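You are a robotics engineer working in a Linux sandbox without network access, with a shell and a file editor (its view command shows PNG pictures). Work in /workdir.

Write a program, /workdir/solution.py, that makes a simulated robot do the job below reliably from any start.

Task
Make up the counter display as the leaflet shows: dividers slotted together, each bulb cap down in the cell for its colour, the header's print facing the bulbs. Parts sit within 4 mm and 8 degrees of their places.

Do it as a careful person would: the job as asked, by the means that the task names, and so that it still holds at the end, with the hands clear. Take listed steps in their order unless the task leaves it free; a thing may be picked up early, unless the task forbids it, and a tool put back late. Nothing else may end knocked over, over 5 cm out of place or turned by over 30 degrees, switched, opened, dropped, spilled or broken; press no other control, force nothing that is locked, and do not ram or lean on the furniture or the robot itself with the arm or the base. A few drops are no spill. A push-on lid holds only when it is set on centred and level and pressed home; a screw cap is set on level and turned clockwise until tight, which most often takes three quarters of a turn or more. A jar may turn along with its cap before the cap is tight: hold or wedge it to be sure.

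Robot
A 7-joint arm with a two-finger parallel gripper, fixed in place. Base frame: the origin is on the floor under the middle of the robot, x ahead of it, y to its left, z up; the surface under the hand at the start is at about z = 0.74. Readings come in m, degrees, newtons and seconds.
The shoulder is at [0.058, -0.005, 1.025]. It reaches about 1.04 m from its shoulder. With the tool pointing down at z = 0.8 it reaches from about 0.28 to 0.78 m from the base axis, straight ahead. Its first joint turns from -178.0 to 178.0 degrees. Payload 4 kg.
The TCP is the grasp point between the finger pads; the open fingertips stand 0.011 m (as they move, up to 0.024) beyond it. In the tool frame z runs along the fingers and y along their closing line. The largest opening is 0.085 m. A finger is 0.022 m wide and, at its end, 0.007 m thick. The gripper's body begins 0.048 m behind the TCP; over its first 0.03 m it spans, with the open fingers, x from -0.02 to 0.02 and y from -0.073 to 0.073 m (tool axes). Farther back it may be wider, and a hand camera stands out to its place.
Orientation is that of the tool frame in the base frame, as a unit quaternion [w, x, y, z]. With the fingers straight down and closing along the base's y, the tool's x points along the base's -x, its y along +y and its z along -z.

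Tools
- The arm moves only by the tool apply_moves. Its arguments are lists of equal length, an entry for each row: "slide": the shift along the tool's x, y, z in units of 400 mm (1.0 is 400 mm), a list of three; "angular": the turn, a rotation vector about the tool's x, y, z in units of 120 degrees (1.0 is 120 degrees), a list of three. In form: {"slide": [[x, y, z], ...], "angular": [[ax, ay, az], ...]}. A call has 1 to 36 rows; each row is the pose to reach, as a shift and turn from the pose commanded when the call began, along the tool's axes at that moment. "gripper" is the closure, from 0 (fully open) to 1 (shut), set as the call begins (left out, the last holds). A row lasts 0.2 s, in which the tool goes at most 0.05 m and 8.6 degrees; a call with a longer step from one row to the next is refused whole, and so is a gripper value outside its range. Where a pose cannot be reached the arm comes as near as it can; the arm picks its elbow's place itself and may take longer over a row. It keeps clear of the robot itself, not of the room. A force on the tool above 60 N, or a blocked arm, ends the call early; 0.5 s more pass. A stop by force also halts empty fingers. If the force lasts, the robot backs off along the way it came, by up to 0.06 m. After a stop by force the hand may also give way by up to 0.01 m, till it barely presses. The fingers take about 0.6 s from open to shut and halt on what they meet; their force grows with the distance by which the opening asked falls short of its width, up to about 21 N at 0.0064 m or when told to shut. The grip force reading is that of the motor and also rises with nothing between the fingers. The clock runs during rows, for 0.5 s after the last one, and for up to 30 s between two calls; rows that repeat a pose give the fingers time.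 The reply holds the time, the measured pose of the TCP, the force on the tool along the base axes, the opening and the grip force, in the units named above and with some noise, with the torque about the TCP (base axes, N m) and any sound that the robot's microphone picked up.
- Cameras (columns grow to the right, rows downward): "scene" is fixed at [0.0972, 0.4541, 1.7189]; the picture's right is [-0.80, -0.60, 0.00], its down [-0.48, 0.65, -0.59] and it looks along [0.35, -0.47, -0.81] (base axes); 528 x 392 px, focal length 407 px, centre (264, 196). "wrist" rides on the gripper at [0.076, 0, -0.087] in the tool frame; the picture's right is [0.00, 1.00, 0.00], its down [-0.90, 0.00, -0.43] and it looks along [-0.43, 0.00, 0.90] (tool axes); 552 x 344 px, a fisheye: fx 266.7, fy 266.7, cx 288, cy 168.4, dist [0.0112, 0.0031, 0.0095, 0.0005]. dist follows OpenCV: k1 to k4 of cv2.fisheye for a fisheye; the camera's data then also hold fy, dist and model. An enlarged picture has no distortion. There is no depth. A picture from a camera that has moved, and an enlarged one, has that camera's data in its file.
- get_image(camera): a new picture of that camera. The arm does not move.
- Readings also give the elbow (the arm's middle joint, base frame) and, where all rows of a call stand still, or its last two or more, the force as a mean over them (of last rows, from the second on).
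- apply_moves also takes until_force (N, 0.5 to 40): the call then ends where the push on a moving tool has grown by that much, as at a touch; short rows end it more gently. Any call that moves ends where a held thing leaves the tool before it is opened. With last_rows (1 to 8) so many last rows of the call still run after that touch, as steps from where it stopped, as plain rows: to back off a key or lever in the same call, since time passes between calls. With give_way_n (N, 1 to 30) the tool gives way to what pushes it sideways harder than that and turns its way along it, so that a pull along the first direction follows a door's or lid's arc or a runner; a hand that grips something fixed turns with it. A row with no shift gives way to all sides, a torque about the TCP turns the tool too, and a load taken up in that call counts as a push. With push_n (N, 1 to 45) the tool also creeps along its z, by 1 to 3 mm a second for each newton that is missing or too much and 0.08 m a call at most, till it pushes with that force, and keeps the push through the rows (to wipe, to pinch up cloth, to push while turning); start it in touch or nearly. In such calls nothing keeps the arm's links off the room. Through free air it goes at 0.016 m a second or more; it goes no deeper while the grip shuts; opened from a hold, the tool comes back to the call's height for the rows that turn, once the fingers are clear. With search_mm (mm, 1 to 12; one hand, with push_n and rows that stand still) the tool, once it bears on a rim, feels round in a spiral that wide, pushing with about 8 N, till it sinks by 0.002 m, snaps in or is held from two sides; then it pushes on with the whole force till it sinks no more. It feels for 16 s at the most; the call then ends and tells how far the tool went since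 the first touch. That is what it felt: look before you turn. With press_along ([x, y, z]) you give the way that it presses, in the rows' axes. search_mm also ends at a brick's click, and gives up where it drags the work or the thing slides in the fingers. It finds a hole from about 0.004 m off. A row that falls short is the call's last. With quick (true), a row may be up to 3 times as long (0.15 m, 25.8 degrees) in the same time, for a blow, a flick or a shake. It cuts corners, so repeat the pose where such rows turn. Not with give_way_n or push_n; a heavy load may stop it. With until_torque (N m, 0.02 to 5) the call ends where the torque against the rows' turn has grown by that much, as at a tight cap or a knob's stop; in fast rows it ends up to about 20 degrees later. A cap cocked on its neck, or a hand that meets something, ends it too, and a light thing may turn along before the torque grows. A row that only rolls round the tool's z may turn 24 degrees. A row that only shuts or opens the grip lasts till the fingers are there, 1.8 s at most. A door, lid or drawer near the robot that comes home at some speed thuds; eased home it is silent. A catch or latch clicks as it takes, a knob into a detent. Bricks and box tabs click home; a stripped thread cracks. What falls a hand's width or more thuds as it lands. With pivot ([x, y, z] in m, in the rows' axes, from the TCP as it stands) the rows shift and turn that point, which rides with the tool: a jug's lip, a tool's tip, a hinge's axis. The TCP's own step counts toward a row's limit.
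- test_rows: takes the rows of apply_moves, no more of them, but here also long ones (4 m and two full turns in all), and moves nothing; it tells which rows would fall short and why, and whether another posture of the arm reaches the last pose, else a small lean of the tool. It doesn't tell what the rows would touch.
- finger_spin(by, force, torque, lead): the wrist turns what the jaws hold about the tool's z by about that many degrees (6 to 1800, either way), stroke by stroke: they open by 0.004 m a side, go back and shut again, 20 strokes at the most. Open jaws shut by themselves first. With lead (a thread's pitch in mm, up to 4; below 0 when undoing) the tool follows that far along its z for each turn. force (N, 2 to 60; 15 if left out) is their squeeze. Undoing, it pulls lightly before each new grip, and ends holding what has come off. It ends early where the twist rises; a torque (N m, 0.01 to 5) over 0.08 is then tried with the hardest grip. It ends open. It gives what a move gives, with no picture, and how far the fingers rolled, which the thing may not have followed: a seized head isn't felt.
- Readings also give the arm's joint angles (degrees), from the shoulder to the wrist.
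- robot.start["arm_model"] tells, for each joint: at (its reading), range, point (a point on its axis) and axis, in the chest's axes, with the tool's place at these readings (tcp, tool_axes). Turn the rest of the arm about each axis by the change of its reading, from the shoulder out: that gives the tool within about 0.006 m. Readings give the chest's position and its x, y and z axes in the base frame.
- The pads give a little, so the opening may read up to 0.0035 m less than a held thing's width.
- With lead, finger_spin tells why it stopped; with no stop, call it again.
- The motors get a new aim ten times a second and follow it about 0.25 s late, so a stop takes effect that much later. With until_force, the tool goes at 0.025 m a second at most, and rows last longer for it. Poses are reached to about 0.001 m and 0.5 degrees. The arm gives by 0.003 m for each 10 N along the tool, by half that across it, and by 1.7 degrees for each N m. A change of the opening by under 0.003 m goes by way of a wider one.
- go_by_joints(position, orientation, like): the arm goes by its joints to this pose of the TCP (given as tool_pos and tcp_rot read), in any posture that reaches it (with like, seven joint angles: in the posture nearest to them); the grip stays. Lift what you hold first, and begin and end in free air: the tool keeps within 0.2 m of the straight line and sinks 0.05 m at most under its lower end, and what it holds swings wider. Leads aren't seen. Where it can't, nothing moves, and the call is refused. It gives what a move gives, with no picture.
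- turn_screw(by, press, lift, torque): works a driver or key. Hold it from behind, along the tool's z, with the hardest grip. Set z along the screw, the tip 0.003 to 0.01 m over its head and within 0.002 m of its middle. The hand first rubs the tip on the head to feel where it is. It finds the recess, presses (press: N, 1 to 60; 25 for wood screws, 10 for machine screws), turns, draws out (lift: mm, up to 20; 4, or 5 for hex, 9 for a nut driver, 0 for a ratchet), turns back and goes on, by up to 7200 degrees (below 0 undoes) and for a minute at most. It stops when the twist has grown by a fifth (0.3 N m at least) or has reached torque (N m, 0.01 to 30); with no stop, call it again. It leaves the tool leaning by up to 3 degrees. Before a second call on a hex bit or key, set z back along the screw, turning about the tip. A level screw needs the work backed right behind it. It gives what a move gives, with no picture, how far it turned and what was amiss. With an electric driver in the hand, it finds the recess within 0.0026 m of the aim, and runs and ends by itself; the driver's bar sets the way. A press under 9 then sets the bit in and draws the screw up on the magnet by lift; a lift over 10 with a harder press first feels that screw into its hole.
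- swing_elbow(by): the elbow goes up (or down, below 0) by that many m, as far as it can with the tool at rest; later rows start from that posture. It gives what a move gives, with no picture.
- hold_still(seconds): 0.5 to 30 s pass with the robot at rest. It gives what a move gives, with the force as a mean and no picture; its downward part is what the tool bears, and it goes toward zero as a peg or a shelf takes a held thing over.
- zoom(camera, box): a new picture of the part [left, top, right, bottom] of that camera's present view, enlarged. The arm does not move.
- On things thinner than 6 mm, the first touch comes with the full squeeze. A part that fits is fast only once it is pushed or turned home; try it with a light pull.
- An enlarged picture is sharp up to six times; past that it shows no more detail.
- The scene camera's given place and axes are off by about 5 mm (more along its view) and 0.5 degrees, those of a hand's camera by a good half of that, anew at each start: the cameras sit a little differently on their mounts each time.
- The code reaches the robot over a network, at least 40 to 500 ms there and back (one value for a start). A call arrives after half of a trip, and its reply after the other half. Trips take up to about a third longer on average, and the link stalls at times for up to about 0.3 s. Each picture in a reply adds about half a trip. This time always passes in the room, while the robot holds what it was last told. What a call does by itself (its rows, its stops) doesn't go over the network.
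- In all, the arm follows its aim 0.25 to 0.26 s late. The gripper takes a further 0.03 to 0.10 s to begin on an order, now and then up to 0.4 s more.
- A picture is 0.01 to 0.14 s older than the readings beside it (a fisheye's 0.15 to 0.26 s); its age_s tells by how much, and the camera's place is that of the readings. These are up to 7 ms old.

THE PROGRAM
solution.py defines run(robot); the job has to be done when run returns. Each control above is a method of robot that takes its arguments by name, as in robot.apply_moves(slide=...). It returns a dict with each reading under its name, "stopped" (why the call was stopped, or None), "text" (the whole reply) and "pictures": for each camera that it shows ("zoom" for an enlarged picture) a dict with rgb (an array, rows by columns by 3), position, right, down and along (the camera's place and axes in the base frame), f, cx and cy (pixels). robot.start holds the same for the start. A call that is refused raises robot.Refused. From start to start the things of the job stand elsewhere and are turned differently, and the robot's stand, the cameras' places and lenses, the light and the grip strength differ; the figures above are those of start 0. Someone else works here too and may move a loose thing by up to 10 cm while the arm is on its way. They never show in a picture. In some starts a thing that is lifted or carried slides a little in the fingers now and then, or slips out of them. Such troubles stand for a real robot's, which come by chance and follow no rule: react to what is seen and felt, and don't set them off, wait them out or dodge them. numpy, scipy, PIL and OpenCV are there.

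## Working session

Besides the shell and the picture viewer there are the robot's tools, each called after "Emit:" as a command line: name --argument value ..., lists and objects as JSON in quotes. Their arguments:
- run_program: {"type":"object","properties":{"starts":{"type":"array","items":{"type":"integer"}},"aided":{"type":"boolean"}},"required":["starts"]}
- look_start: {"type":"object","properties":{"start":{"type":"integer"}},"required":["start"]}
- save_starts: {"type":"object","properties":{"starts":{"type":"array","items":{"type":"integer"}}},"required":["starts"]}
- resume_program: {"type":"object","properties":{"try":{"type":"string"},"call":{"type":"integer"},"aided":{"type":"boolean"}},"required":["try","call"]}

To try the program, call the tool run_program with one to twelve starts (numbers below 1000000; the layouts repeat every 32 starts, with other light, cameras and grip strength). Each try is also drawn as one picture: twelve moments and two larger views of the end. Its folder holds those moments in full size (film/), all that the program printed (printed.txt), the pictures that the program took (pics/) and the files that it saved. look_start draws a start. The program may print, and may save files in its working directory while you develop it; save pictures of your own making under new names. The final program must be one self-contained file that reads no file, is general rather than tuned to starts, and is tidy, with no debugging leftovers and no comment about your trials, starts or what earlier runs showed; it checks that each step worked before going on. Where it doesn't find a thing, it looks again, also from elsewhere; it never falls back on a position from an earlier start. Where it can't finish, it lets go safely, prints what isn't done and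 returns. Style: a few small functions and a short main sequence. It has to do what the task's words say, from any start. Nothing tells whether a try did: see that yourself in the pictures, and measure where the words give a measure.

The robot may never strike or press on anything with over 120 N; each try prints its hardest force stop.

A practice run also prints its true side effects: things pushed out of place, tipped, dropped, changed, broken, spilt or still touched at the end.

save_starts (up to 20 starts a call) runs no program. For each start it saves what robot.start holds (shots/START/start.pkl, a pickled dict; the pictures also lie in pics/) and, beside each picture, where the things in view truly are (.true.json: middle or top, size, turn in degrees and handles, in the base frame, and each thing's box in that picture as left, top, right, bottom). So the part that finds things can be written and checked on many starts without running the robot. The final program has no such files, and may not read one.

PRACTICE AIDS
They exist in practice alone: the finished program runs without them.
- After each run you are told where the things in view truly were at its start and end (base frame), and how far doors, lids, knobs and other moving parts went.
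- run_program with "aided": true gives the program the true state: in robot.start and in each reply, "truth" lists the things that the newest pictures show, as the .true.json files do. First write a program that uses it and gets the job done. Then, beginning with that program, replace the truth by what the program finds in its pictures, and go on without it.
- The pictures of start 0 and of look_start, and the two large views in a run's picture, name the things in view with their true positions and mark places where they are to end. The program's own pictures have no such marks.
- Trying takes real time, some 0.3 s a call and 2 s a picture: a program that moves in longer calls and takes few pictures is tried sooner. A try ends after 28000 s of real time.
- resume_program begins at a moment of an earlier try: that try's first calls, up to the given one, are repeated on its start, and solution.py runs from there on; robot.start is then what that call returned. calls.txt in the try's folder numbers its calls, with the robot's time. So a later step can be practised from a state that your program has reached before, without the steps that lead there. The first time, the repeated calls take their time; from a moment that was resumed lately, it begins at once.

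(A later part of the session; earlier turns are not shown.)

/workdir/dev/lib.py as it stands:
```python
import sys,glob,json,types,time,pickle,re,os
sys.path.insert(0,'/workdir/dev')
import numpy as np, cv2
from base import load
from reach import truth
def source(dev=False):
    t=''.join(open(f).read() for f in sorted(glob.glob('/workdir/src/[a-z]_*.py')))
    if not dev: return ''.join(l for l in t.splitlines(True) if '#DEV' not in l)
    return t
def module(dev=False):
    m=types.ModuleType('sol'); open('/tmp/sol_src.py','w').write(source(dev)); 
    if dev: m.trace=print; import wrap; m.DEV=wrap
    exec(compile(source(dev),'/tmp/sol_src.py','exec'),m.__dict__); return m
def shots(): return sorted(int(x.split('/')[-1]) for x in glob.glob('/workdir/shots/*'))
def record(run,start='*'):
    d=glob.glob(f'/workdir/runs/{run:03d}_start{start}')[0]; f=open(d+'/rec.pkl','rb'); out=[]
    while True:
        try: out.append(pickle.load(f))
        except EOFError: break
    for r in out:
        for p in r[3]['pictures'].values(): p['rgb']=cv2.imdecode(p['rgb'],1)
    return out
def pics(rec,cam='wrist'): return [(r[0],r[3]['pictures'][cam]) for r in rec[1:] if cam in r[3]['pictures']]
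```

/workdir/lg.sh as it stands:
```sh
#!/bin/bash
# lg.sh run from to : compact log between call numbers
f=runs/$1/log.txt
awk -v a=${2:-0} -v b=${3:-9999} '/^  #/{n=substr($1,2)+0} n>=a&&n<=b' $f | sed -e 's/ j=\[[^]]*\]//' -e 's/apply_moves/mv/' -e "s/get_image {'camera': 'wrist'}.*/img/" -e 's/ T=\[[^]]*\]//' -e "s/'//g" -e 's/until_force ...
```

```bash
cd /workdir; for s in 4 11 10 9 7; do echo == $s; grep -E "^  #.*get_image|TRUE (bulb|held)|pairs|globe|short of" runs/015_start$s/log.txt | awk '/^  #/{n=$1;next} /pairs/{p=$0; gsub(/array|[(),]|pairs| +/," ",p)} /TRUE bulb/{b=$0; sub(/.*fit/,"",b); sub(/high.*/,"",b); pb=n p b} /globe/{g=$0; sub(/.*axes/,"",g); sub(/free.*/,"",g)} /TRUE held/{h=$0; sub(/.*axes\)/,"",h); sub(/left after look/,"->",h)} /short of/{ if(pb!=""){sub(/->.*tilt/,"tilt",h)}; printf "%s | ray %s | %s | %.0f\n", (pb==""?n:pb),g,h,$4*1000; h=""}' | sed -e 's/  */ /g' -e 's/\(\.[0-9]\)[0-9]*/\1/g' -e 's/\[ *-\?[4-9]\.[0-9] [^]]*\] \]/]/' | cut -c1-150; done; python - <<'E'
import sys; sys.path.insert(0,'dev')
from lib import *
rec=record(15,7)
print([ (n,t['centre'][:2]) for n,name,kw,r in rec[:156] for t in r.get('truth',[]) if 'blue' in t['name'] and t['centre'][0]<0.33])
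print([(n,r['tool_pos']) for n,name,kw,r in rec[1:156] if 'tool_pos' in r and r['tool_pos'][1]<-0.15])
E
```

```text
== 4
#24 | ray | [ 1.6 -0.1 1.9] -> [ 0.2 -0. 1.9] tilt 4 | -1
#39 | ray | [-0.2 -0.1 -0.7] -> [-0.7 -0. -0.7] tilt 1 | -0
#52 | ray | [-0. -0.3 1.1] -> [-0.2 -0.2 1.1] tilt 0 | 1
#66 | ray | [-2. -0.3 -0.2] -> [-0.6 -0.2 -0.2] tilt 0 | 0
#80 | ray | [-1.9 -1.1 0.5] -> [-0.4 -0.9 0.5] tilt 0 | 0
#89 [ [ 0.1 -0.3] [-1. -0.3] ] [-0.3 0.7 0. ] | ray [-1.5 -2.1 0.0 ] | [-0.9 -1.4 -1.2] tilt 3 | -0
#103 [ [0.1 0.1] [-0.9 0. ] ] [-67.1 -41.4 0. ] | ray [-1.0 0.8 -0.0 ] | | -0
#118 [ [-0. 0.2] [-1.1 0.2] ] [0.4 0.4 0. ] | ray [-0.5 -0.5 -0.0] | [ 0. -0.4 -0.7] tilt 0 | -0
#133 [ [0.6 0.1] [-0.5 0. ] ] [-0.5 1.1 -4. ] | ray [ 0.9 -0.3 -0.0] | [-1.5 -0.8 3.5] tilt 0 | 4
#148 [ [ 0.1 -0.2] [-0.8 0. ] [ 6. -2.1] ] [-0.4 -0.4 0. ] | ray [-0.6 1.0 -0.0] | [-0. 1.3 -0.9] tilt 1 | -0
#163 [ [0.2 0.2] [-0.9 0.2] ] [-0.7 -0.3 0. ] | ray [-1.0 -1.2 0.0] | [ 0.1 -0.3 -0.4] tilt 1 | 10
#178 [ [0.7 0.2] [-0.9 0.4] [11.8 -1.2] ] [ 0.4 -0.1 0. ] | ray [-1.2 0.6 0.1] | [ 0.1 0.6 -0.9] tilt 1 | 0
#193 [ [2.3 0.1] [1. 0.1] [11.2 0. ] ] [44.4 43.4 0. ] | ray [ 0.0 -1.1 0.0] | | 0
#208 [ [1.3 0.1] [0.3 0.1] ] [-0.2 0.1 0. ] | ray [-0.9 -0.5 -0.0] | [-0.7 0.3 0.4] tilt 0 | 0
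#223 [ [ 0.1 -0.1] [-1. -0.2] ] [-45.1 -76.4 0. ] | ray [-0.8 -0.9 0.0] | | 0
#237 [ [-0. -0.4] [-2.2 0.4] [14.9 -6. ] ] [-0.4 -0.1 0. ] | ray [ 3.2 -0.2 -1.4] | [ 0.2 -0.6 -0.1] tilt 1 | 11
#251 [ [0.4 0.1] [-0.6 0.1] ] [-0.5 0.4 0. ] | ray [-3.2 -1.0 -0.0] | [ 0.2 -0.5 -3.4] tilt 0 | -3
== 11
#24 | ray | [0.3 0.4 4.1] -> [-0.5 -0.1 4.1] tilt 3 | 1
#38 | ray | [ 0.3 0.2 -0.7] -> [ 0.4 -0.3 -0.7] tilt 1 | 4
#52 | ray | [-1.2 -0.4 0.6] -> [-0.7 -0.8 0.6] tilt 0 | 1
#67 | ray | [-0.2 -0.4 2. ] -> [ 0.1 -0.8 2. ] tilt 1 | 2
#82 | ray | [-0.9 -0.4 -0.6] -> [-0.2 -0.8 -0.6] tilt 0 | 4
#90 [ [ 0.1 -0. ] [-0.9 0. ] ] [0.5 1.3 0. ] | ray [-0.6 -0.7 0.0] | [ 0.3 -1.1 0.3] tilt 0 | 0
#104 [ [ 0.5 -0. ] [-0.6 -0.1] ] [105.1 6.9 0. ] | ray [-0.0 0.4 -0.0] | | 0
#117 [ [ 0.2 -0.2] [-0.8 -0.2] ] [0.4 0.7 0. ] | ray [ 0.7 -0.2 0.0] | [ 2. -1. -0.3] tilt 1 | 10
#132 [ [0.3 0.3] [-2. -0.4] [16.7 4.7] ] [1.2 1.1 0. ] | ray [-0.5 0.2 0.1] | [-0.2 -0.2 0.1] tilt 0 | -0
#146 [ [0.2 0.2] [-0.4 0.5] ] [ -35.4 -106.3 0. ] | ray [-0.5 -0.7 -0.0] | | -0
#160 [ [ 0.6 -0.5] [-0.6 -0.5] ] [0.8 1.1 0. ] | ray [-0.6 1.0 0.0] | [-0.5 -0.3 -0.8] tilt 2 | -0
#173 [ [ 0.5 -0.2] [-0.7 -0.1] ] [0.4 1.3 0. ] | ray [-0.3 -0.6 0.0] | [-0.1 -0.8 -0.3] tilt 1 | -0
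#188 [ [0.1 0.4] [-1. 0.3] ] [51. 90.1 0. ] | ray [-0.3 -0.6 0.0] | | 10
#207 [ [ 0.5 -0.1] [-0.6 -0. ] ] [0.7 0.9 0. ] | ray [-0.7 -0.0 0.0 ] | [ 0.1 -0.9 -0.9] tilt 0 | -0
#222 [ [ 0.3 -0.3] [-0.1 0.3] [ 2.4 -4.9] ] [ 0.3 0.8 -4. ] | ray [ 0.7 -0.1 0.2] | [-1.6 -0.7 3.8] tilt 0 | 4
#236 [ [ 0.5 -0.1] [-0.6 -0. ] ] [-0.1 0.9 0. ] | ray [-0.5 0.5 0.0] | [-0.6 0. -0.5] tilt 1 | 0
#250 [ [ 0.7 -0.1] [-0.4 -0.1] ] [-0.1 1.3 -4. ] | ray [1.2 0.5 0.0] | [-1.3 -0.8 3.6] tilt 1 | 4
== 10
#24 | ray | [-1. -0.7 1.2] -> [-1. -0.8 1.2] tilt 1 | 1
#37 | ray | [-0.4 -0.3 -0.8] -> [-0. -0.4 -0.8] tilt 1 | -0
#52 | ray | [ 1.3 -0.1 -0.4] -> [ 1. -0. -0.4] tilt 0 | -0
#65 | ray | [-0.5 -0.8 -0.1] -> [ 0.1 -0.7 -0.1] tilt 0 | 0
#80 | ray | [-0.2 -0.3 -0.5] -> [ 0.7 -0.2 -0.5] tilt 0 | -0
#90 [ [ 0.1 -0.3] [-1. -0.3] ] [-0.3 -0.1 0. ] | ray [-0.8 -1.1 -0.0 ] | [ 0.8 -1.6 -0.5] tilt 1 | -0
#103 [ [ 0.3 -0.1] [-0.8 -0.1] ] [-0.4 0.4 0. ] | ray [-0.1 -0.8 -0.0 ] | [ 1.1 -0.7 0.1] tilt 1 | 0
#117 [ [0.6 0.2] [-0.5 0.2] ] [-0.3 -0.2 -4. ] | ray [ 1.4 -0.2 0.0] | [ 0.3 -1. 3.7] tilt 0 | 4
#130 [ [-0. -0.1] [-1.1 -0.1] ] [ 34.7 114.3 0. ] | ray [-0.0 -1.1 0.0] | | -0
#144 [ [-0.4 -0.1] [-1.1 -0.4] ] [0.4 0.6 0. ] | ray [ 0.0 -0.2 0.0] | [ 1. -0.7 0. ] tilt 0 | 10
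#159 [ [-0.2 0.1] [-1.2 0.1] ] [0.4 0.6 0. ] | ray [-0.8 -0.0 0.0] | [ 0.9 -0.1 -0.3] tilt 0 | -0
#173 [ [-0.1 0.1] [-1.2 0.1] ] [-83.1 125.5 4. ] | ray [-0.0 0.0 0.0] | | 0
#186 [ [ 1.3 -0.2] [ 0.2 -0.2] ] [ 21.2 -85.2 -4. ] | ray [ 0.1 -0.5 0.0] | | 10
#200 [ [0.4 0.3] [-0.7 0.3] ] [0.3 0.2 0. ] | ray [-0.4 -0.2 -0.0] | [ 0.3 -0.9 -0.6] tilt 0 | 0
#214 [ [-0.1 0.2] [-1.2 0.2] ] [0.3 0.6 0. ] | ray [-0.1 -0.4 -0.0] | [ 1.2 -0.4 -0.2] tilt 1 | 9
#228 [ [-0. -0.1] [-1.1 -0. ] ] [0.6 0.5 0. ] | ray [-0.7 0.3 0.0] | [ 1.2 -0.5 -0.5] tilt 1 | -0
#241 [ [ 0.3 -0.1] [-0.9 -0.1] [ 8. -0.6] ] [-0. 0.3 0. ] | ray [-0.3 -0.3 0.0] | [ 1.4 -0.8 -0.8] tilt 0 | 0
== 9
#24 | ray | [-0.6 0.2 -0.6] -> [-0.3 0.3 -0.6] tilt 1 | -0
#37 | ray | [-1. -0.6 -0.5] -> [-0.7 -0.5 -0.5] tilt 1 | -0
#50 | ray | [-0.3 0.5 0.4] -> [-0.1 0.7 0.4] tilt 0 | 0
#68 | ray | [-1.3 0.5 0.1] -> [-0.6 0.7 0.1] tilt 1 | -0
#86 | ray | [-0.1 0.3 -0.5] -> [-0. 0.5 -0.5] tilt 0 | -0
#95 [ [-0.2 0.5] [-1.3 0.4] ] [ 0.7 -0.5 0. ] | ray [-0.8 -0.2 0.0] | [ 0.4 0.1 -0.5] tilt 1 | 10
#109 [ [0. 0.1] [-1. 0.1] ] [0.6 0.4 0. ] | ray [-0.3 0.7 -0.0] | [ 0.6 0.9 -0.8] tilt 1 | 11
#123 [ [ 0.1 -0.2] [-1. -0.1] ] [0.5 0.3 0. ] | ray [-0.3 -0.0 -0. ] | [ 0.7 0.4 -0.8] tilt 0 | 9
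#137 [ [ 0.2 -0.1] [-1. -0.1] [ 8. -0.1] ] [156.9 149.6 4. ] | ray [-0.5 -0.1 -0.0] | | 0
#151 [ [ 1.1 -0.2] [ 0.1 -0. ] ] [0.8 0.2 0. ] | ray [-0.4 -0.6 0.0] | [ 0.5 -1. -0.6] tilt 0 | -0
#164 [ [ 0.2 -0.4] [-1. -0.3] ] [ 0.7 -0.6 0. ] | ray [-0.8 0.3 -0.0] | [-0.3 0.4 0.4] tilt 0 | 10
#178 [ [0.3 0. ] [-0.8 0. ] ] [39.6 76.9 0. ] | ray [ 0.0 -0.0 -0.0] | | 10
#192 [ [0. 0.1] [-1.1 0.1] ] [0.3 0.2 0. ] | ray [-0.0 0.2 0.0] | [ 0.6 -0.1 -0.5] tilt 0 | 0
#205 [ [0.4 0.3] [-0.7 0.3] ] [ 79.3 -79.1 0. ] | ray [-0.4 0.5 -0.0] | | -0
#218 [ [0.4 0.3] [-0.7 0.3] ] [0.7 0.2 0. ] | ray [-0.4 -0.3 -0.0] | [ 0.8 -0.5 -0.7] tilt 0 | -0
#232 [ [-0. 0.3] [-1.1 0.3] ] [ 0.8 -0. 0. ] | ray [-0.2 -0.3 0.0] | [-0.1 -0.5 -0.5] tilt 0 | -0
#247 [ [0.3 0.1] [-0.7 0.1] ] [ 0.6 -0.4 0. ] | ray [-0.1 -0.2 0.0] | [ 0.9 0.2 -0.7] tilt 0 | 0
#247 [ [0.3 0.1] [-0.7 0.1] ] [ 0.6 -0.4 0. ] | ray [-0.1 -0.2 0.0] | [4.1 1. 0.7] tilt 0 | 37
== 7
#23 | ray | [ 0.5 -0.2 0.7] -> [0.2 0.3 0.7] tilt 1 | 1
#37 | ray | [ 0.6 -0.1 -1.2] -> [ 0.5 0.4 -1.2] tilt 1 | -1
#53 | ray | [-1.5 -0.1 -2.2] -> [-0.5 0.2 -2.2] tilt 0 | -2
#69 | ray | [-0.1 -0.3 -0. ] -> [ 0.3 -0.3 -0. ] tilt 0 | 0
#89 | ray | [ 0.5 -0. -0. ] -> [ 0.1 0.4 -0. ] tilt 0 | -0
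#97 [ [-0.1 -0.4] [-2. -0.1] [12.7 -2.7] ] [ 0.5 -0.3 0. ] | ray [-0.9 0.5 0.1] | [ 0.1 0.5 -0.3] tilt 1 | -0
#111 [ [ 0.1 -0.2] [-1. -0.1] ] [ 1. -0.1 0. ] | ray [-0.1 -0.9 -0.0] | [ 1.1 -1.2 -0.6] tilt 1 | 0
#125 [ [ 0.7 -0.5] [-0.3 -0.4] ] [0.6 0.3 0. ] | ray [-0.6 -0.5 -0.0 ] | [-0. -0.4 -0.1] tilt 0 | 10
#139 [ [ 1.4 -0.1] [ 0.2 -0.1] ] [ 63.2 -61.3 0. ] | ray [ 0.0 0.7 -0.0] | | 6
#161 [ [ 0.2 -0.4] [-0.9 -0.3] ] [ 1. -0.1 0. ] | ray [-0.5 -0.1 0.0] | [1. 0.1 0. ] tilt 0 | 10
#176 [ [-0.3 -0.4] [-1.4 -0.4] ] [0.9 0.1 0. ] | ray [-0.5 -0.0 -0.0] | [ 0.6 0. -0. ] tilt 0 | 0
#190 [ [ 0.4 -0.2] [-0.7 -0.1] ] [ 0.6 -0.4 0. ] | ray [-0.7 -0.9 -0.0 ] | [ 0.9 -0.6 -0.4] tilt 0 | 0
#204 [ [-0. 0.] [-1.1 0. ] [7. 0.] ] [103.8 38.7 4. ] | ray [-0.7 -2.0 -0.0] | | -0
#219 [ [ 0.1 -0.3] [-0.5 -0.7] ] [ 0.5 -0.3 0. ] | ray [-1.2 1.3 -0.1] | [ 1. 0.9 -0.5] tilt 2 | 10
[(0, [0.275, -0.359]), (1, [0.275, -0.359]), (2, [0.275, -0.359]), (3, [0.275, -0.359]), (4, [0.275, -0.359]), (5, [0.275, -0.359]), (6, [0.275, -0.359]), (7, [0.275, -0.359]), (8, [0.275, -0.359]), (9, [0.275, -0.359]), (10, [0.275, -0.359]), (11, [0.275, -0.359]), (12, [0.275, -0.359]), (13, [0.275, -0.359]), (14, [0.275, -0.359]), (15, [0.275, -0.359]), (16, [0.275, -0.359]), (17, [0.275, -0.359]), (18, [0.275, -0.359]), (19, [0.275, -0.359]), (20, [0.275, -0.359]), (21, [0.275, -0.359]), (22, [0.275, -0.359]), (23, [0.275, -0.359]), (24, [0.275, -0.359]), (25, [0.275, -0.359]), (26, [0.275, -0.359]), (27, [0.275, -0.359]), (28, [0.275, -0.359]), (29, [0.275, -0.359]), (30, [0.275, -0.359]), (31, [0.275, -0.359]), (32, [0.275, -0.359]), (33, [0.275, -0.359]), (34, [0.275, -0.359]), (35, [0.275, -0.359]), (36, [0.275, -0.359]), (37, [0.275, -0.359]), (38, [0.275, -0.359]), (39, [0.275, -0.359]), (40, [0.275, -0.359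]), (41, [0.275, -0.359]), (42, [0.275, -0.359]), (43, [0.275, -0.359]), (44, [0.275, -0.359]), (45, [0.275, -0.359]), (46, [0.275, -0.359]), (47, [0.275, -0.359]), (48, [0.275, -0.359]), (49, [0.275, -0.359]), (50, [0.275, -0.359]), (51, [0.275, -0.359]), (52, [0.275, -0.359]), (53, [0.275, -0.359]), (54, [0.275, -0.359]), (55, [0.275, -0.359]), (56, [0.275, -0.359]), (57, [0.275, -0.359]), (58, [0.275, -0.359]), (59, [0.275, -0.359]), (60, [0.275, -0.359]), (61, [0.275, -0.359]), (62, [0.275, -0.359]), (63, [0.275, -0.359]), (64, [0.275, -0.359]), (65, [0.275, -0.359]), (66, [0.275, -0.359]), (67, [0.275, -0.359]), (68, [0.275, -0.359]), (69, [0.275, -0.359]), (70, [0.275, -0.359]), (71, [0.275, -0.359]), (72, [0.275, -0.359]), (73, [0.275, -0.359]), (74, [0.275, -0.359]), (75, [0.275, -0.359]), (76, [0.275, -0.359]), (77, [0.275, -0.359]), (78, [0.275, -0.359]), (79, [0.275, -0.359]), (80, [0.275, -0.359]), (81, [0.275, -0.359]), (82, [0.275, -0.359]), (83, [0.275, -0.359]), (84, [0.275, -0.359]), (85, [0.275, -0.359]), (86, [0.275, -0.359]), (87, [0.275, -0.359]), (88, [0.275, -0.359]), (89, [0.275, -0.359]), (90, [0.275, -0.359]), (91, [0.275, -0.359]), (92, [0.275, -0.359]), (93, [0.275, -0.359]), (94, [0.275, -0.359]), (95, [0.275, -0.359]), (96, [0.275, -0.359]), (97, [0.275, -0.359]), (98, [0.275, -0.359]), (99, [0.275, -0.359]), (100, [0.275, -0.359]), (101, [0.275, -0.359]), (102, [0.275, -0.359]), (103, [0.275, -0.359]), (104, [0.275, -0.359]), (105, [0.275, -0.359]), (106, [0.275, -0.359]), (107, [0.275, -0.359]), (108, [0.275, -0.359]), (109, [0.275, -0.359]), (110, [0.275, -0.359]), (111, [0.275, -0.359]), (112, [0.275, -0.359]), (113, [0.275, -0.359]), (114, [0.275, -0.359]), (115, [0.275, -0.359]), (116, [0.275, -0.359]), (117, [0.275, -0.359]), (118, [0.275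, -0.359]), (119, [0.275, -0.359]), (120, [0.275, -0.359]), (121, [0.275, -0.359]), (122, [0.275, -0.359]), (123, [0.275, -0.359]), (124, [0.275, -0.359]), (125, [0.275, -0.359]), (126, [0.275, -0.359]), (127, [0.275, -0.359]), (128, [0.275, -0.359]), (129, [0.275, -0.359]), (130, [0.275, -0.359]), (131, [0.275, -0.359]), (132, [0.275, -0.359]), (133, [0.275, -0.359]), (134, [0.275, -0.359]), (135, [0.275, -0.359]), (136, [0.275, -0.359]), (137, [0.275, -0.359]), (138, [0.275, -0.359]), (139, [0.275, -0.359]), (140, [0.275, -0.359]), (141, [0.275, -0.359]), (142, [0.275, -0.359]), (143, [0.275, -0.359]), (144, [0.275, -0.359]), (145, [0.275, -0.359]), (146, [0.275, -0.359]), (147, [0.275, -0.359]), (148, [0.275, -0.359]), (149, [0.275, -0.359]), (150, [0.275, -0.359]), (151, [0.275, -0.359]), (152, [0.275, -0.359]), (153, [0.275, -0.359]), (154, [0.258, -0.283]), (155, [0.258, -0.283])]
[(11, [0.4887, -0.1771, 0.9971]), (122, [0.4126, -0.3282, 0.9216]), (124, [0.4385, -0.3159, 0.8651]), (126, [0.4409, -0.3162, 0.8071]), (127, [0.4402, -0.3156, 0.8076]), (128, [0.4412, -0.3155, 0.8383]), (136, [0.344, -0.3879, 0.9191]), (138, [0.3778, -0.3779, 0.8628]), (140, [0.3779, -0.3795, 0.8072]), (141, [0.3778, -0.3794, 0.8078]), (142, [0.3778, -0.3786, 0.8378]), (143, [0.4877, -0.1571, 0.8922]), (145, [0.4869, -0.1593, 0.829]), (146, [0.489, -0.1566, 0.8293]), (147, [0.4891, -0.1582, 0.8281]), (148, [0.4882, -0.1589, 0.8141]), (149, [0.485, -0.1601, 0.8032]), (150, [0.4851, -0.1601, 0.8031]), (151, [0.4851, -0.1603, 0.8525]), (152, [0.242, -0.3504, 0.9219]), (154, [0.2758, -0.3579, 0.8627])]
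```

```bash
cd /workdir; cat > dev/sheet.py <<'E'
"""sheet.py cols scale run:start:call ... -> v/a.png"""
from lib import *
cols,scale=int(sys.argv[1]),float(sys.argv[2]); ims=[]; cache={}
for a in sys.argv[3:]:
    r,s,n=map(int,a.split(':'))
    if (r,s) not in cache: cache[r,s]=dict(pics(record(r,s)))
    im=cache[r,s][n]['rgb'].copy(); im=cv2.resize(im,None,fx=scale,fy=scale,interpolation=cv2.INTER_CUBIC); cv2.putText(im,a,(4,14),0,.45,(255,255,0),1); ims.append(im)
while len(ims)%cols: ims.append(ims[0]*0)
cv2.imwrite('v/a.png',np.vstack([np.hstack(ims[i:i+cols]) for i in range(0,len(ims),cols)])[...,::-1])
E
./lg.sh 015_start9 259 277 190; python dev/sheet.py 2 1 15:9:267 15:9:276 15:4:269 15:4:271 15:11:272 15:11:274
```

```text
  #259 mv {rows: 3} t=608.7 p=[0.2368, 0.6485, 1.0729] F=[-0.3, 0.6, -0.6] w=0.0503 g=0.1  
  #260 img
   card fit [-0.0023 -0.0001  0.0975] 49 72 [0 0 0 0 0 0 1 1 1 1 1 1] [0 0 0 0 0 0 1 1 1 1 1 1]
   rack 0.48991853
GRIP ((0.04799999999999997), 180, 0, 6, 0) 7.5150912477449054
  #261 mv {gripper: 0.776, rows: 7} t=611.8 p=[0.3113, 0.6579, 0.9532] F=[0.6, 0.5, -0.1] w=0.0193 g=0.1  
  #262 img
   card fit [-0.      0.0004 -0.345 ] 27 28 [0 0 0 0 0 0 0 0 0 0 0 0] [1 1 1 1 1 1 0 0 0 0 0 0]
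   TRUE card err mm [ 3.7  3.7 -0. ] yaw 0.2 tilt 3
  #263 mv {uf: 4.0, rows: 9} t=614.7 p=[0.3152, 0.6613, 0.9091] F=[0.3, 0.0, 0.0] w=0.0193 g=0.1  
  #264 mv {gripper: 1.0, rows: 1} t=615.8 p=[0.3142, 0.6613, 0.9091] F=[-0.3, -0.8, 0.4] w=0.0029 g=22.1  
  #265 mv {rows: 7} t=617.9 p=[0.315, 0.6619, 0.9384] F=[0.1, 0.1, 0.0] w=0.0024 g=22.0  
  #266 mv {rows: 13} t=621.3 p=[0.5039, 0.3679, 0.9898] F=[-0.1, -0.6, -0.2] w=0.0024 g=22.3  
  #267 img
   tray fit [-0.0002  0.001   0.0774] [(12, 13), (23, 24), (13, 15), (5, 6), (15, 43)]
   card fit [ 0.0079  0.0002 -0.1138] 10 22 [1 1 1 1 1 1 0 0 0 0 0 0] [1 1 1 1 1 1 0 0 0 0 0 0]
   held [ 0.0079  0.0002 -0.    ] tray [-0.0002  0.001 ]
   TRUE held header moved in hand mm (tool axes) [4.1 1.  0.7] left after look [-3.7  1.2  0.7] tilt 0
  #268 mv {rows: 5} t=623.5 p=[0.4765, 0.3953, 0.9882] F=[-0.3, 0.0, 0.4] w=0.0024 g=22.6  
  #269 mv {uf: 4.0, rows: 6} t=625.5 p=[0.4764, 0.395, 0.9621] F=[0.5, -0.1, -0.4] w=0.0024 g=22.2  
  #270 mv {rows: 2} t=626.6 p=[0.4764, 0.3941, 0.9627] F=[-0.9, -0.2, -1.1] w=0.0024 g=22.5  
  #271 mv {rows: 2} t=627.7 p=[0.4753, 0.3945, 0.9628] F=[-0.2, -0.1, -1.3] w=0.0024 g=22.6  
  #272 mv {uf: 6.0, rows: 13} t=629.8 p=[0.4753, 0.3949, 0.9415] F=[-0.6, -0.1, 0.4] w=0.0024 g=22.2 stopped in row 7: force; the commanded pose now lies on the rows line, as far along as th
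   short of seat 0.03733498197667662
  #273 mv {push_n: 7.0, search_mm: 4, press_along: [(-0.0), (-0.0), (0.9999999999999999)], rows: 3} t=636.1 p=[0.4753, 0.3945, 0.916] F=[-0.7, -0.3, 1.0] w=0.0024 g=22.1 stopped in row 3: it
  #274 mv {rows: 4} t=637.6 p=[0.4754, 0.3951, 0.9308] F=[-0.5, 0.4, 0.9] w=0.0024 g=22.1  
  #275 mv {rows: 7} t=639.8 p=[0.498, 0.3752, 0.9875] F=[-1.2, 0.7, -0.4] w=0.0024 g=22.6  
  #276 img
   tray fit [-0.0001 -0.0006  0.162 ] [(14, 14), (22, 24), (15, 15), (4, 7), (12, 42)]
   card fit [ 0.0001  0.001  -0.3023] 10 22 [0 0 0 0 0 0 0 0 0 0 0 0] [1 1 1 1 1 1 0 0 0 0 0 0]
   held None tray None
   TRUE held header moved in hand mm (tool axes) [-5.3  0.6  0.5] left after look None tilt 1
  #277 mv {rows: 7} t=642.5 p=[0.3728, 0.354, 1.0086] F=[-0.3, 0.7, -0.2] w=0.0024 g=21.7  
```

View /workdir/v/a.png

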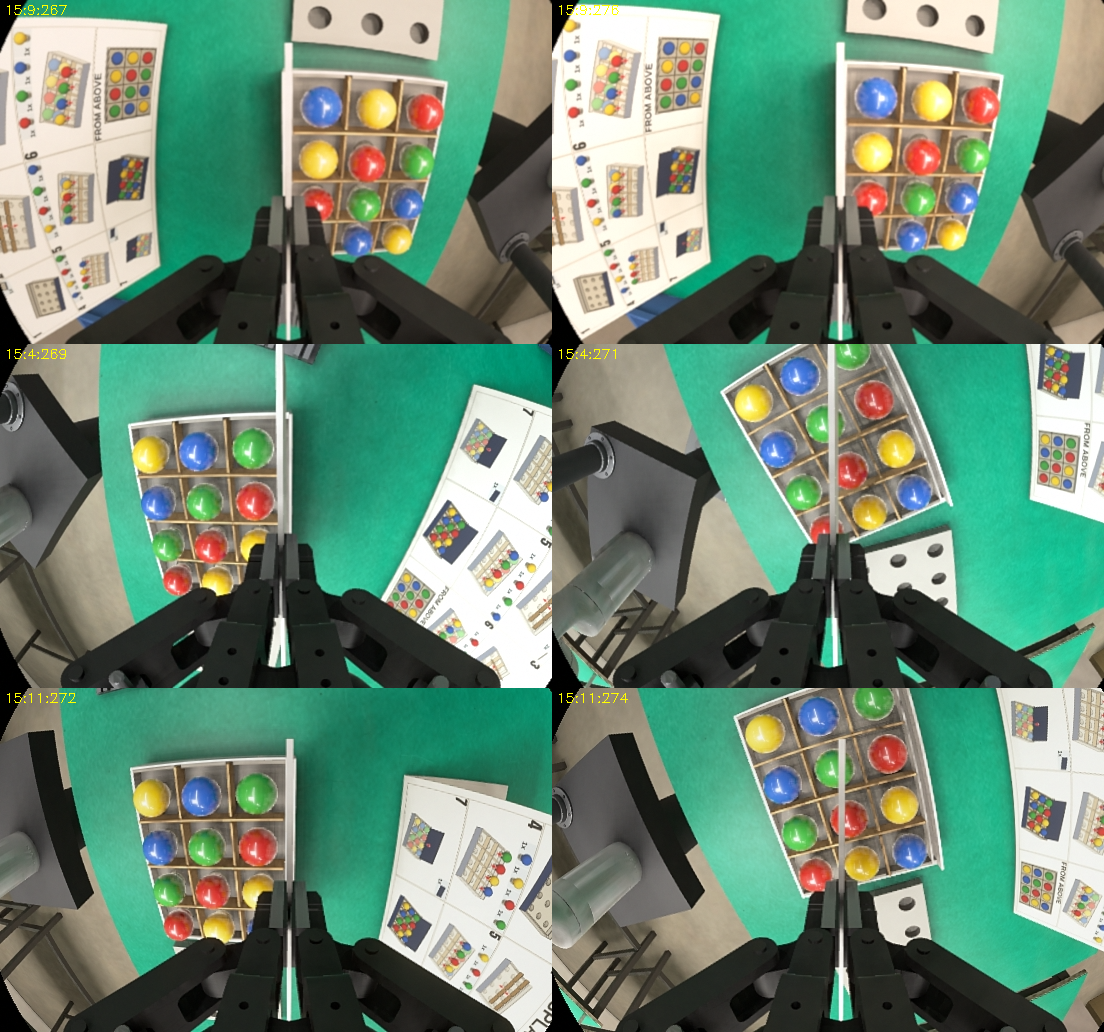

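```bash
cd /workdir; ./lg.sh 015_start3 156 160 330; grep BULBS runs/015_start3/log.txt | tail -1 | cut -c1-500;  python dev/sheet.py 2 1 15:8:14 15:6:18 15:9:260 15:9:262 15:9:76 15:4:265
```

```text
  #156 mv {rows: 2} t=304.1 p=[0.3549, 0.05, 0.8289] F=[0.5, 0.0, 0.3] w=0.0446 g=27.5  
  #157 mv {uf: 6.0, rows: 6} t=306.1 p=[0.3545, 0.0496, 0.808] F=[-0.7, 0.3, 1.0] w=0.0446 g=27.7 stopped in row 6: force; the commanded pose now lies on the rows line, as far along as the tool got stopped in row 6: the force on the tool changed by as much as was asked; the commanded pose now lies on the rows line, as far along 
   short of seat -3.079646796344537e-05
  #158 mv {gripper: 0.412, rows: 1} t=307.1 p=[0.3546, 0.0497, 0.8083] F=[0.7, 0.8, 0.4] w=0.0499 g=0.0  
  #159 mv {rows: 5} t=308.7 p=[0.3559, 0.0503, 0.8581] F=[0.1, 0.4, 0.4] w=0.0499 g=0.1  Traceback (most recent call last):
  File "/workdir/dev/sheet.py", line 7, in <module>
    im=cache[r,s][n]['rgb'].copy(); im=cv2.resize(im,None,fx=scale,fy=scale,interpolation=cv2.INTER_CUBIC); cv2.putText(im,a,(4,14),0,.45,(255,255,0),1); ims.append(im)
       ~~~~~~~~~~^^^
KeyError: 76
```

View /workdir/v/a.png

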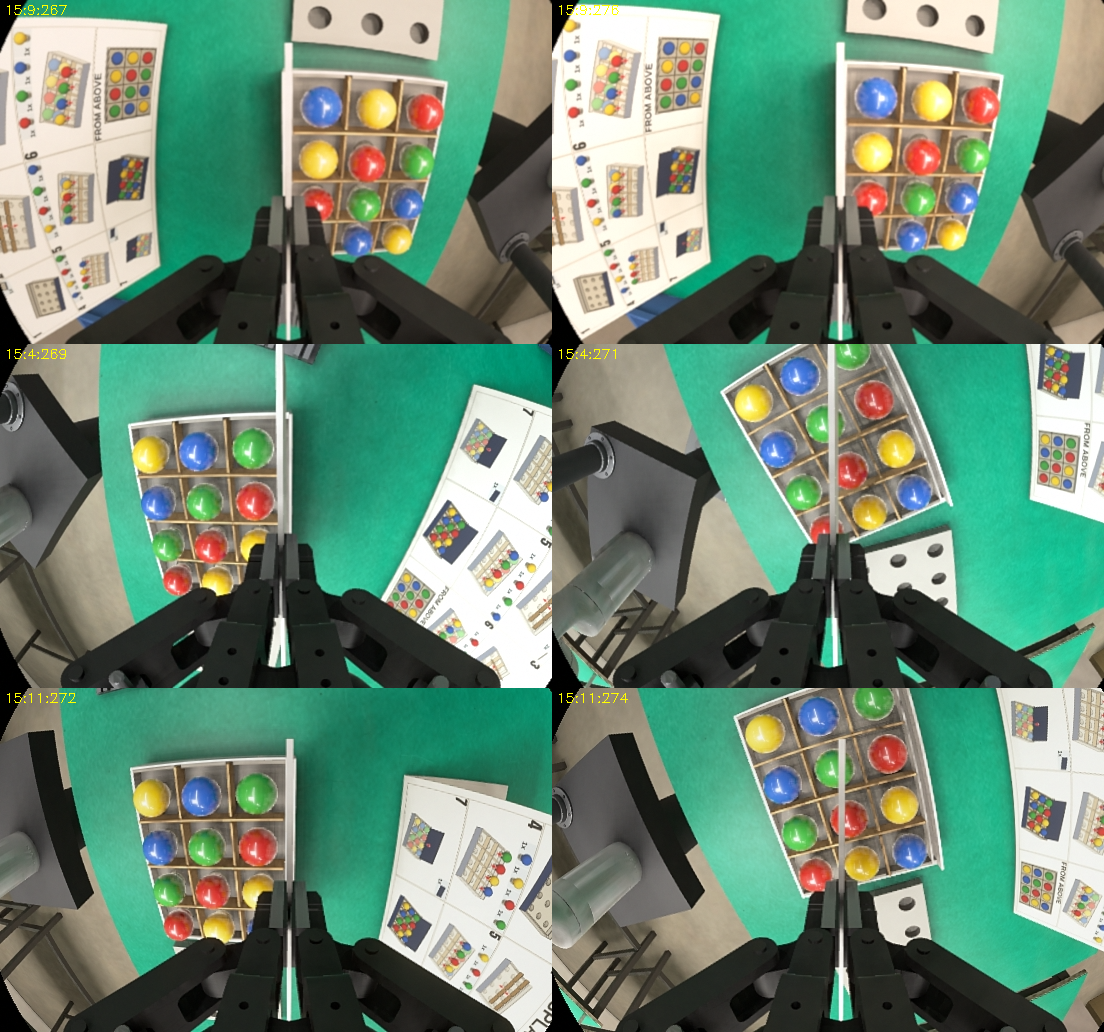

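```bash
cd /workdir && wc -l src/*.py && cat src/a_head.py src/b_view.py
```

```text
  130 src/a_head.py
  130 src/b_view.py
  165 src/c_arm.py
  120 src/d_find.py
  140 src/e_job.py
   44 src/f_put.py
  114 src/g_cards.py
   91 src/h_bulbs.py
   24 src/z_main.py
  958 total
"""Makes up the counter display: the dividers, the bulbs by the leaflet's plan, then the header card."""
import functools
import heapq
import itertools

import cv2
import numpy as np
from numpy.linalg import inv, norm
from scipy.optimize import least_squares
from scipy.spatial.transform import Rotation

X, Y, UP = np.eye(3)
TABLE = 0.74

# The tray's frame lies under the middle of its cells: x along the rows, y toward the header's slot.
CELL, HOLE_RADIUS = 0.062, 0.0136
SEAT, FLOOR, RIM, BACK_RIM = TABLE + 0.004, TABLE + 0.022, TABLE + 0.0405, TABLE + 0.0585
TRAY_SIDE, TRAY_FRONT, TRAY_BACK, HEADER_SLOT = 0.131, -0.0968, 0.1038, 0.09825
CELLS = [np.array([(column - 1.5) * CELL, (1 - row) * CELL, 0.0]) for row in range(3) for column in range(4)]

# A card's frame lies in the middle of its top edge, x along it. Sizes are length, thickness, height.
CARD_SIZE = {"long divider": (0.254, 0.0027, 0.026), "short divider": (0.184, 0.0027, 0.026),
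             "header": (0.244, 0.0025, 0.150)}
RACK_FOOT, CHAMFER = TABLE + 0.008, 0.002
RACK_SLOTS = {-0.084: "short divider", -0.042: "short divider", 0.0: "short divider",
              0.042: "long divider", 0.084: "long divider", 0.125: "header"}

# A bulb's frame lies in the middle of its globe, z away from the cap.
GLOBE, STEM, CAP_RADIUS = 0.0225, 0.050, 0.013
GLOBE_HEIGHTS = (TABLE + STEM, SEAT + STEM, TABLE + GLOBE)  # standing on the table, in a hole, lying
HUES = {"red": (4, 16), "yellow": (54, 13), "green": (112, 26), "blue": (216, 16)}
CONTRASTS = {"red": (1, -1, 0), "yellow": (1, 0, -1), "green": (0, 1, -1.45), "blue": (0, -1, 1)}

# The leaflet's frame lies under the middle of its plan "from above", x to the reader's right.
PLAN_PITCH, PLAN_HEIGHT, LEAFLET_LEAN = 0.0211, TABLE + 0.0435, 30


class Unfinished(Exception):
    """A step could not be done."""


# ---------------------------------------------------------------- geometry

def unit(v):
    return v / np.maximum(norm(v, axis=-1, keepdims=True), 1e-12)


def bearing(v):
    return np.degrees(np.arctan2(v[1], v[0]))


def wrap(degrees):
    return (degrees + 180) % 360 - 180


def shift(x=0.0, y=0.0, z=0.0):
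    pose = np.eye(4)
    pose[:3, 3] = x, y, z
    return pose


def turn(axis, degrees=1.0):
    pose = np.eye(4)
    pose[:3, :3] = cv2.Rodrigues(np.asarray(axis, float) * np.radians(degrees))[0]
    return pose


def turn_of(pose):
    return Rotation.from_matrix(pose[:3, :3]).as_rotvec(degrees=True)


def standing(x, y, yaw):
    return shift(x, y) @ turn(UP, yaw)


def placed(pose, points):
    return np.asarray(points, float) @ pose[:3, :3].T + pose[:3, 3]


def between(a, b, share):
    step = inv(a) @ b
    return a @ shift(*step[:3, 3] * share) @ turn(turn_of(step), share)


def apart(a, b):
    """How far two poses differ, in m, with a degree counted as a millimetre."""
    return max(norm(a[:3, 3] - b[:3, 3]), norm(turn_of(inv(a) @ b)) / 1000)


def box(x0, x1, y0, y1, z=0.0):
    return np.array([[x0, y0, z], [x1, y0, z], [x1, y1, z], [x0, y1, z]])


def ring(radius, count):
    angles = np.arange(count) * 2 * np.pi / count
    return radius * np.c_[np.cos(angles), np.sin(angles), np.zeros(count)]


def strokes(corners, count):
    """Short strokes (pairs of points) spread along each side of a polygon."""
    shares = (np.arange(count)[:, None, None] + np.array([[0.5], [0.6]])) / count
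    return np.concatenate([a + shares * (b - a) for a, b in zip(corners, np.roll(corners, -1, 0))])


def solid(pose, low, high, rounding=0.0):
    """An obstacle: a box between two corners in the given frame, grown by the rounding."""
    return pose @ shift(*np.add(low, high) / 2), np.subtract(high, low) / 2, rounding


def clearance(points, solids):
    least, columns = np.inf, np.vstack([points.T, np.ones(len(points))])
    for pose, half, rounding in solids:
        beyond = np.abs(inv(pose)[:3] @ columns) - half[:, None]
        depth = beyond.max(0).min()
        if depth - rounding < least:
            least = min(least, (depth if depth < 0 else norm(beyond.clip(0), axis=0).min()) - rounding)
    return least


def cheapest(options, costs):
    """The option that costs least, or None. costs(*option) yields its costs, the quickly known ones first."""
    queue = [(0.0, i, option, costs(*option)) for i, option in enumerate(options)]
    while queue[0][0] < np.inf:
        total, i, option, rest = queue[0]
        cost = next(rest, None)
        if cost is None:
            trace('GRIP', option, total) #DEV
            return option
        heapq.heapreplace(queue, (total + cost, i, option, rest))
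    return None


# ---------------------------------------------------------------- pictures

def sample(image, pixels):
    return cv2.remap(image, pixels.astype(np.float32), None, cv2.INTER_LINEAR, borderMode=cv2.BORDER_REPLICATE)


class View:
    """A picture with its camera. The mount is the camera's shift and turn in its own axes."""

    def __init__(self, picture, mount=np.zeros(6)):
        self.picture = picture
        self.rgb = cv2.GaussianBlur(picture["rgb"].astype(np.float32) / 255, (0, 0), 0.7)
        self.hsv = cv2.split(cv2.cvtColor(self.rgb, cv2.COLOR_RGB2HSV))
        self.centre = np.array([picture["cx"], picture["cy"]]) - 0.5
        self.remount(mount)

    def remount(self, mount):
        axes = np.array([self.picture[key] for key in ("right", "down", "along")], float)
        self.origin = self.picture["position"] + mount[:3] @ axes
        self.axes = turn(mount[3:])[:3, :3] @ axes
        return self

    def _bend(self, angle):
        return 1 + sum(k * angle ** (2 * i + 2) for i, k in enumerate(self.picture["dist"]))

    def pixels(self, points):
        local = (points - self.origin) @ self.axes.T
        if self.picture.get("model") == "fisheye":
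            angle = np.arctan2(np.hypot(local[..., :1], local[..., 1:2]), local[..., 2:])
            flat = unit(local[..., :2]) * angle * self._bend(angle)
        else:
            flat = local[..., :2] / np.maximum(local[..., 2:], 1e-3)
        return flat * self.picture["f"] + self.centre

    def rays(self, pixels):
        flat = (np.asarray(pixels, float) - self.centre) / self.picture["f"]
        if self.picture.get("model") != "fisheye":
            return unit(np.concatenate([flat, np.ones_like(flat[..., :1])], -1)) @ self.axes
        bent = angle = norm(flat, axis=-1, keepdims=True)
        for _ in range(6):
            angle = bent / self._bend(angle)
        return np.concatenate([unit(flat) * np.sin(angle), np.cos(angle)], -1) @ self.axes

    def at_height(self, pixels, z):
        rays = self.rays(pixels)
        return self.origin + rays * (z - self.origin[2]) / np.minimum(rays[..., 2:], -1e-3)

    def shows(self, pixels, margin=2):
        return ((pixels >= margin) & (pixels < np.array(self.rgb.shape[1::-1]) - margin)).all(-1)

    def from_above(self, image, centre, half, z, step):
        """The image as a square map of the plane at height z, with the place of each map pixel."""
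        ticks = np.arange(-round(half / step), round(half / step) + 1) * step
        x, y = np.meshgrid(centre[0] + ticks, centre[1] + ticks)
        places = np.dstack([x, y, np.full_like(x, z)])
        pixels = self.pixels(places)
        return sample(image, pixels) * self.shows(pixels, 0), places

    def tinted(self, hue, width, saturation=0.25, value=0.2):
        h, s, v = self.hsv
        return ((np.abs(wrap(h - hue)) < width) & (s > saturation) & (v > value)).astype(np.float32)

    def pale(self):
        grey = self.rgb.min(2)
        return np.minimum(grey / np.percentile(grey, 99), 1.0).astype(np.float32)

    def uncovered(self):
        """One where nothing of a bulb, a divider or the hand is near, else not a number."""
        covered = sum(self.tinted(*hue, 0.4, 0.45) for hue in HUES.values()) + self.tinted(35, 13, 0.35)
        covered[FINGER_ROW - 10:] += self.hsv[2][FINGER_ROW - 10:] < 0.25
        return np.where(cv2.dilate(covered, np.ones((3, 3))) > 0, np.nan, 1).astype(np.float32)

    def tan(self):
        return np.clip(6 * (self.rgb[..., 0] - self.rgb[..., 2]), 0, 1) * self.tinted(35, 13, 0.15)


def search(view, layers, centre, half, yaws, step):
    """Lays a pattern over the view near the centre. A layer is (image, height, extent, bright shapes,
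    dark shapes). Returns the best fitting separate poses as (contrast, pose), the best first."""
    size = round(0.19 / step)
    maps = [view.from_above(image, centre, half + size * step, z, step) for image, z, *_ in layers]
    scores = []
    for yaw in yaws:
        score = 0
        for (plan, _), (_, _, extent, bright, dark) in zip(maps, layers):
            pattern = np.zeros((2 * size + 1, 2 * size + 1), np.float32)
            for sign, shape in [(-1, extent)] + [(1, s) for s in bright] + [(-1, s) for s in dark]:
                corners = placed(turn(UP, yaw), shape)[:, :2] / step + size
                cv2.fillPoly(pattern, [np.round(corners * 16).astype(np.int32)], sign, shift=4)
            pattern = (pattern > 0) / (pattern > 0).sum() - (pattern < 0) / (pattern < 0).sum()
            score = score + cv2.matchTemplate(plan, pattern.astype(np.float32), cv2.TM_CCORR) / len(layers)
        scores.append(score)
    best, which = np.max(scores, 0), np.argmax(scores, 0)
    places = maps[0][1][size:-size, size:-size]
    found = []
    while len(found) < 3 and best.max() > 0:
        at = np.unravel_index(best.argmax(), best.shape)
        found.append((best[at], standing(*places[at][:2], yaws[which[at]])))
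        best[norm(places - places[at], axis=-1) < 0.15] = 0
    return found


def find_edges(image, marks, reach):
    """For strokes in pixels, the nearby edges that are bright on their left: places, normals, whether found."""
    normals = unit(marks[:, 1] - marks[:, 0])[:, ::-1] * [1, -1]
    offsets = np.arange(-reach - 1, reach + 1.01, 0.25)
    profiles = sample(image, marks[:, None, 0] + offsets[:, None] * normals[:, None])
    slopes, offsets = np.nan_to_num(profiles[:, 8:] - profiles[:, :-8]), offsets[4:-4]
    steepest, peaks = slopes.max(1, keepdims=True), offsets[slopes.argmax(1)]
    weights = np.maximum(slopes - 0.6 * steepest, 1e-9) * (np.abs(offsets - peaks[:, None]) < 1.6)
    places = marks[:, 0] + normals * (weights @ offsets / weights.sum(1))[:, None]
    inside = ((places > 1.5) & (places < np.array(image.shape[::-1]) - 2.5)).all(1)
    return places, normals, inside & (steepest[:, 0] > 0.04) & (np.abs(peaks) < reach)


def fit(images, model, spread, reaches=(6, 3, 2)):
    """Fits an outline to the images' edges. model(x) gives its strokes in each image; x starts at zero and
    is expected within the spread. Returns x and, for each stroke, whether it lies on an edge."""
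    x = np.zeros(len(spread))
    for reach in reaches:
        edges = [find_edges(image, marks, reach) for image, marks in zip(images, model(x * spread))]
        places, normals, found = (np.concatenate(part) for part in zip(*edges))

        def misses(x):
            return ((np.concatenate(model(x * spread))[:, 0] - places) * normals).sum(1) * found

        x = least_squares(lambda x: np.r_[misses(x), 0.3 * x], x, loss="cauchy", f_scale=reach / 4, max_nfev=12).x
    return x * spread, found & (np.abs(misses(x)) < 1.0)
```

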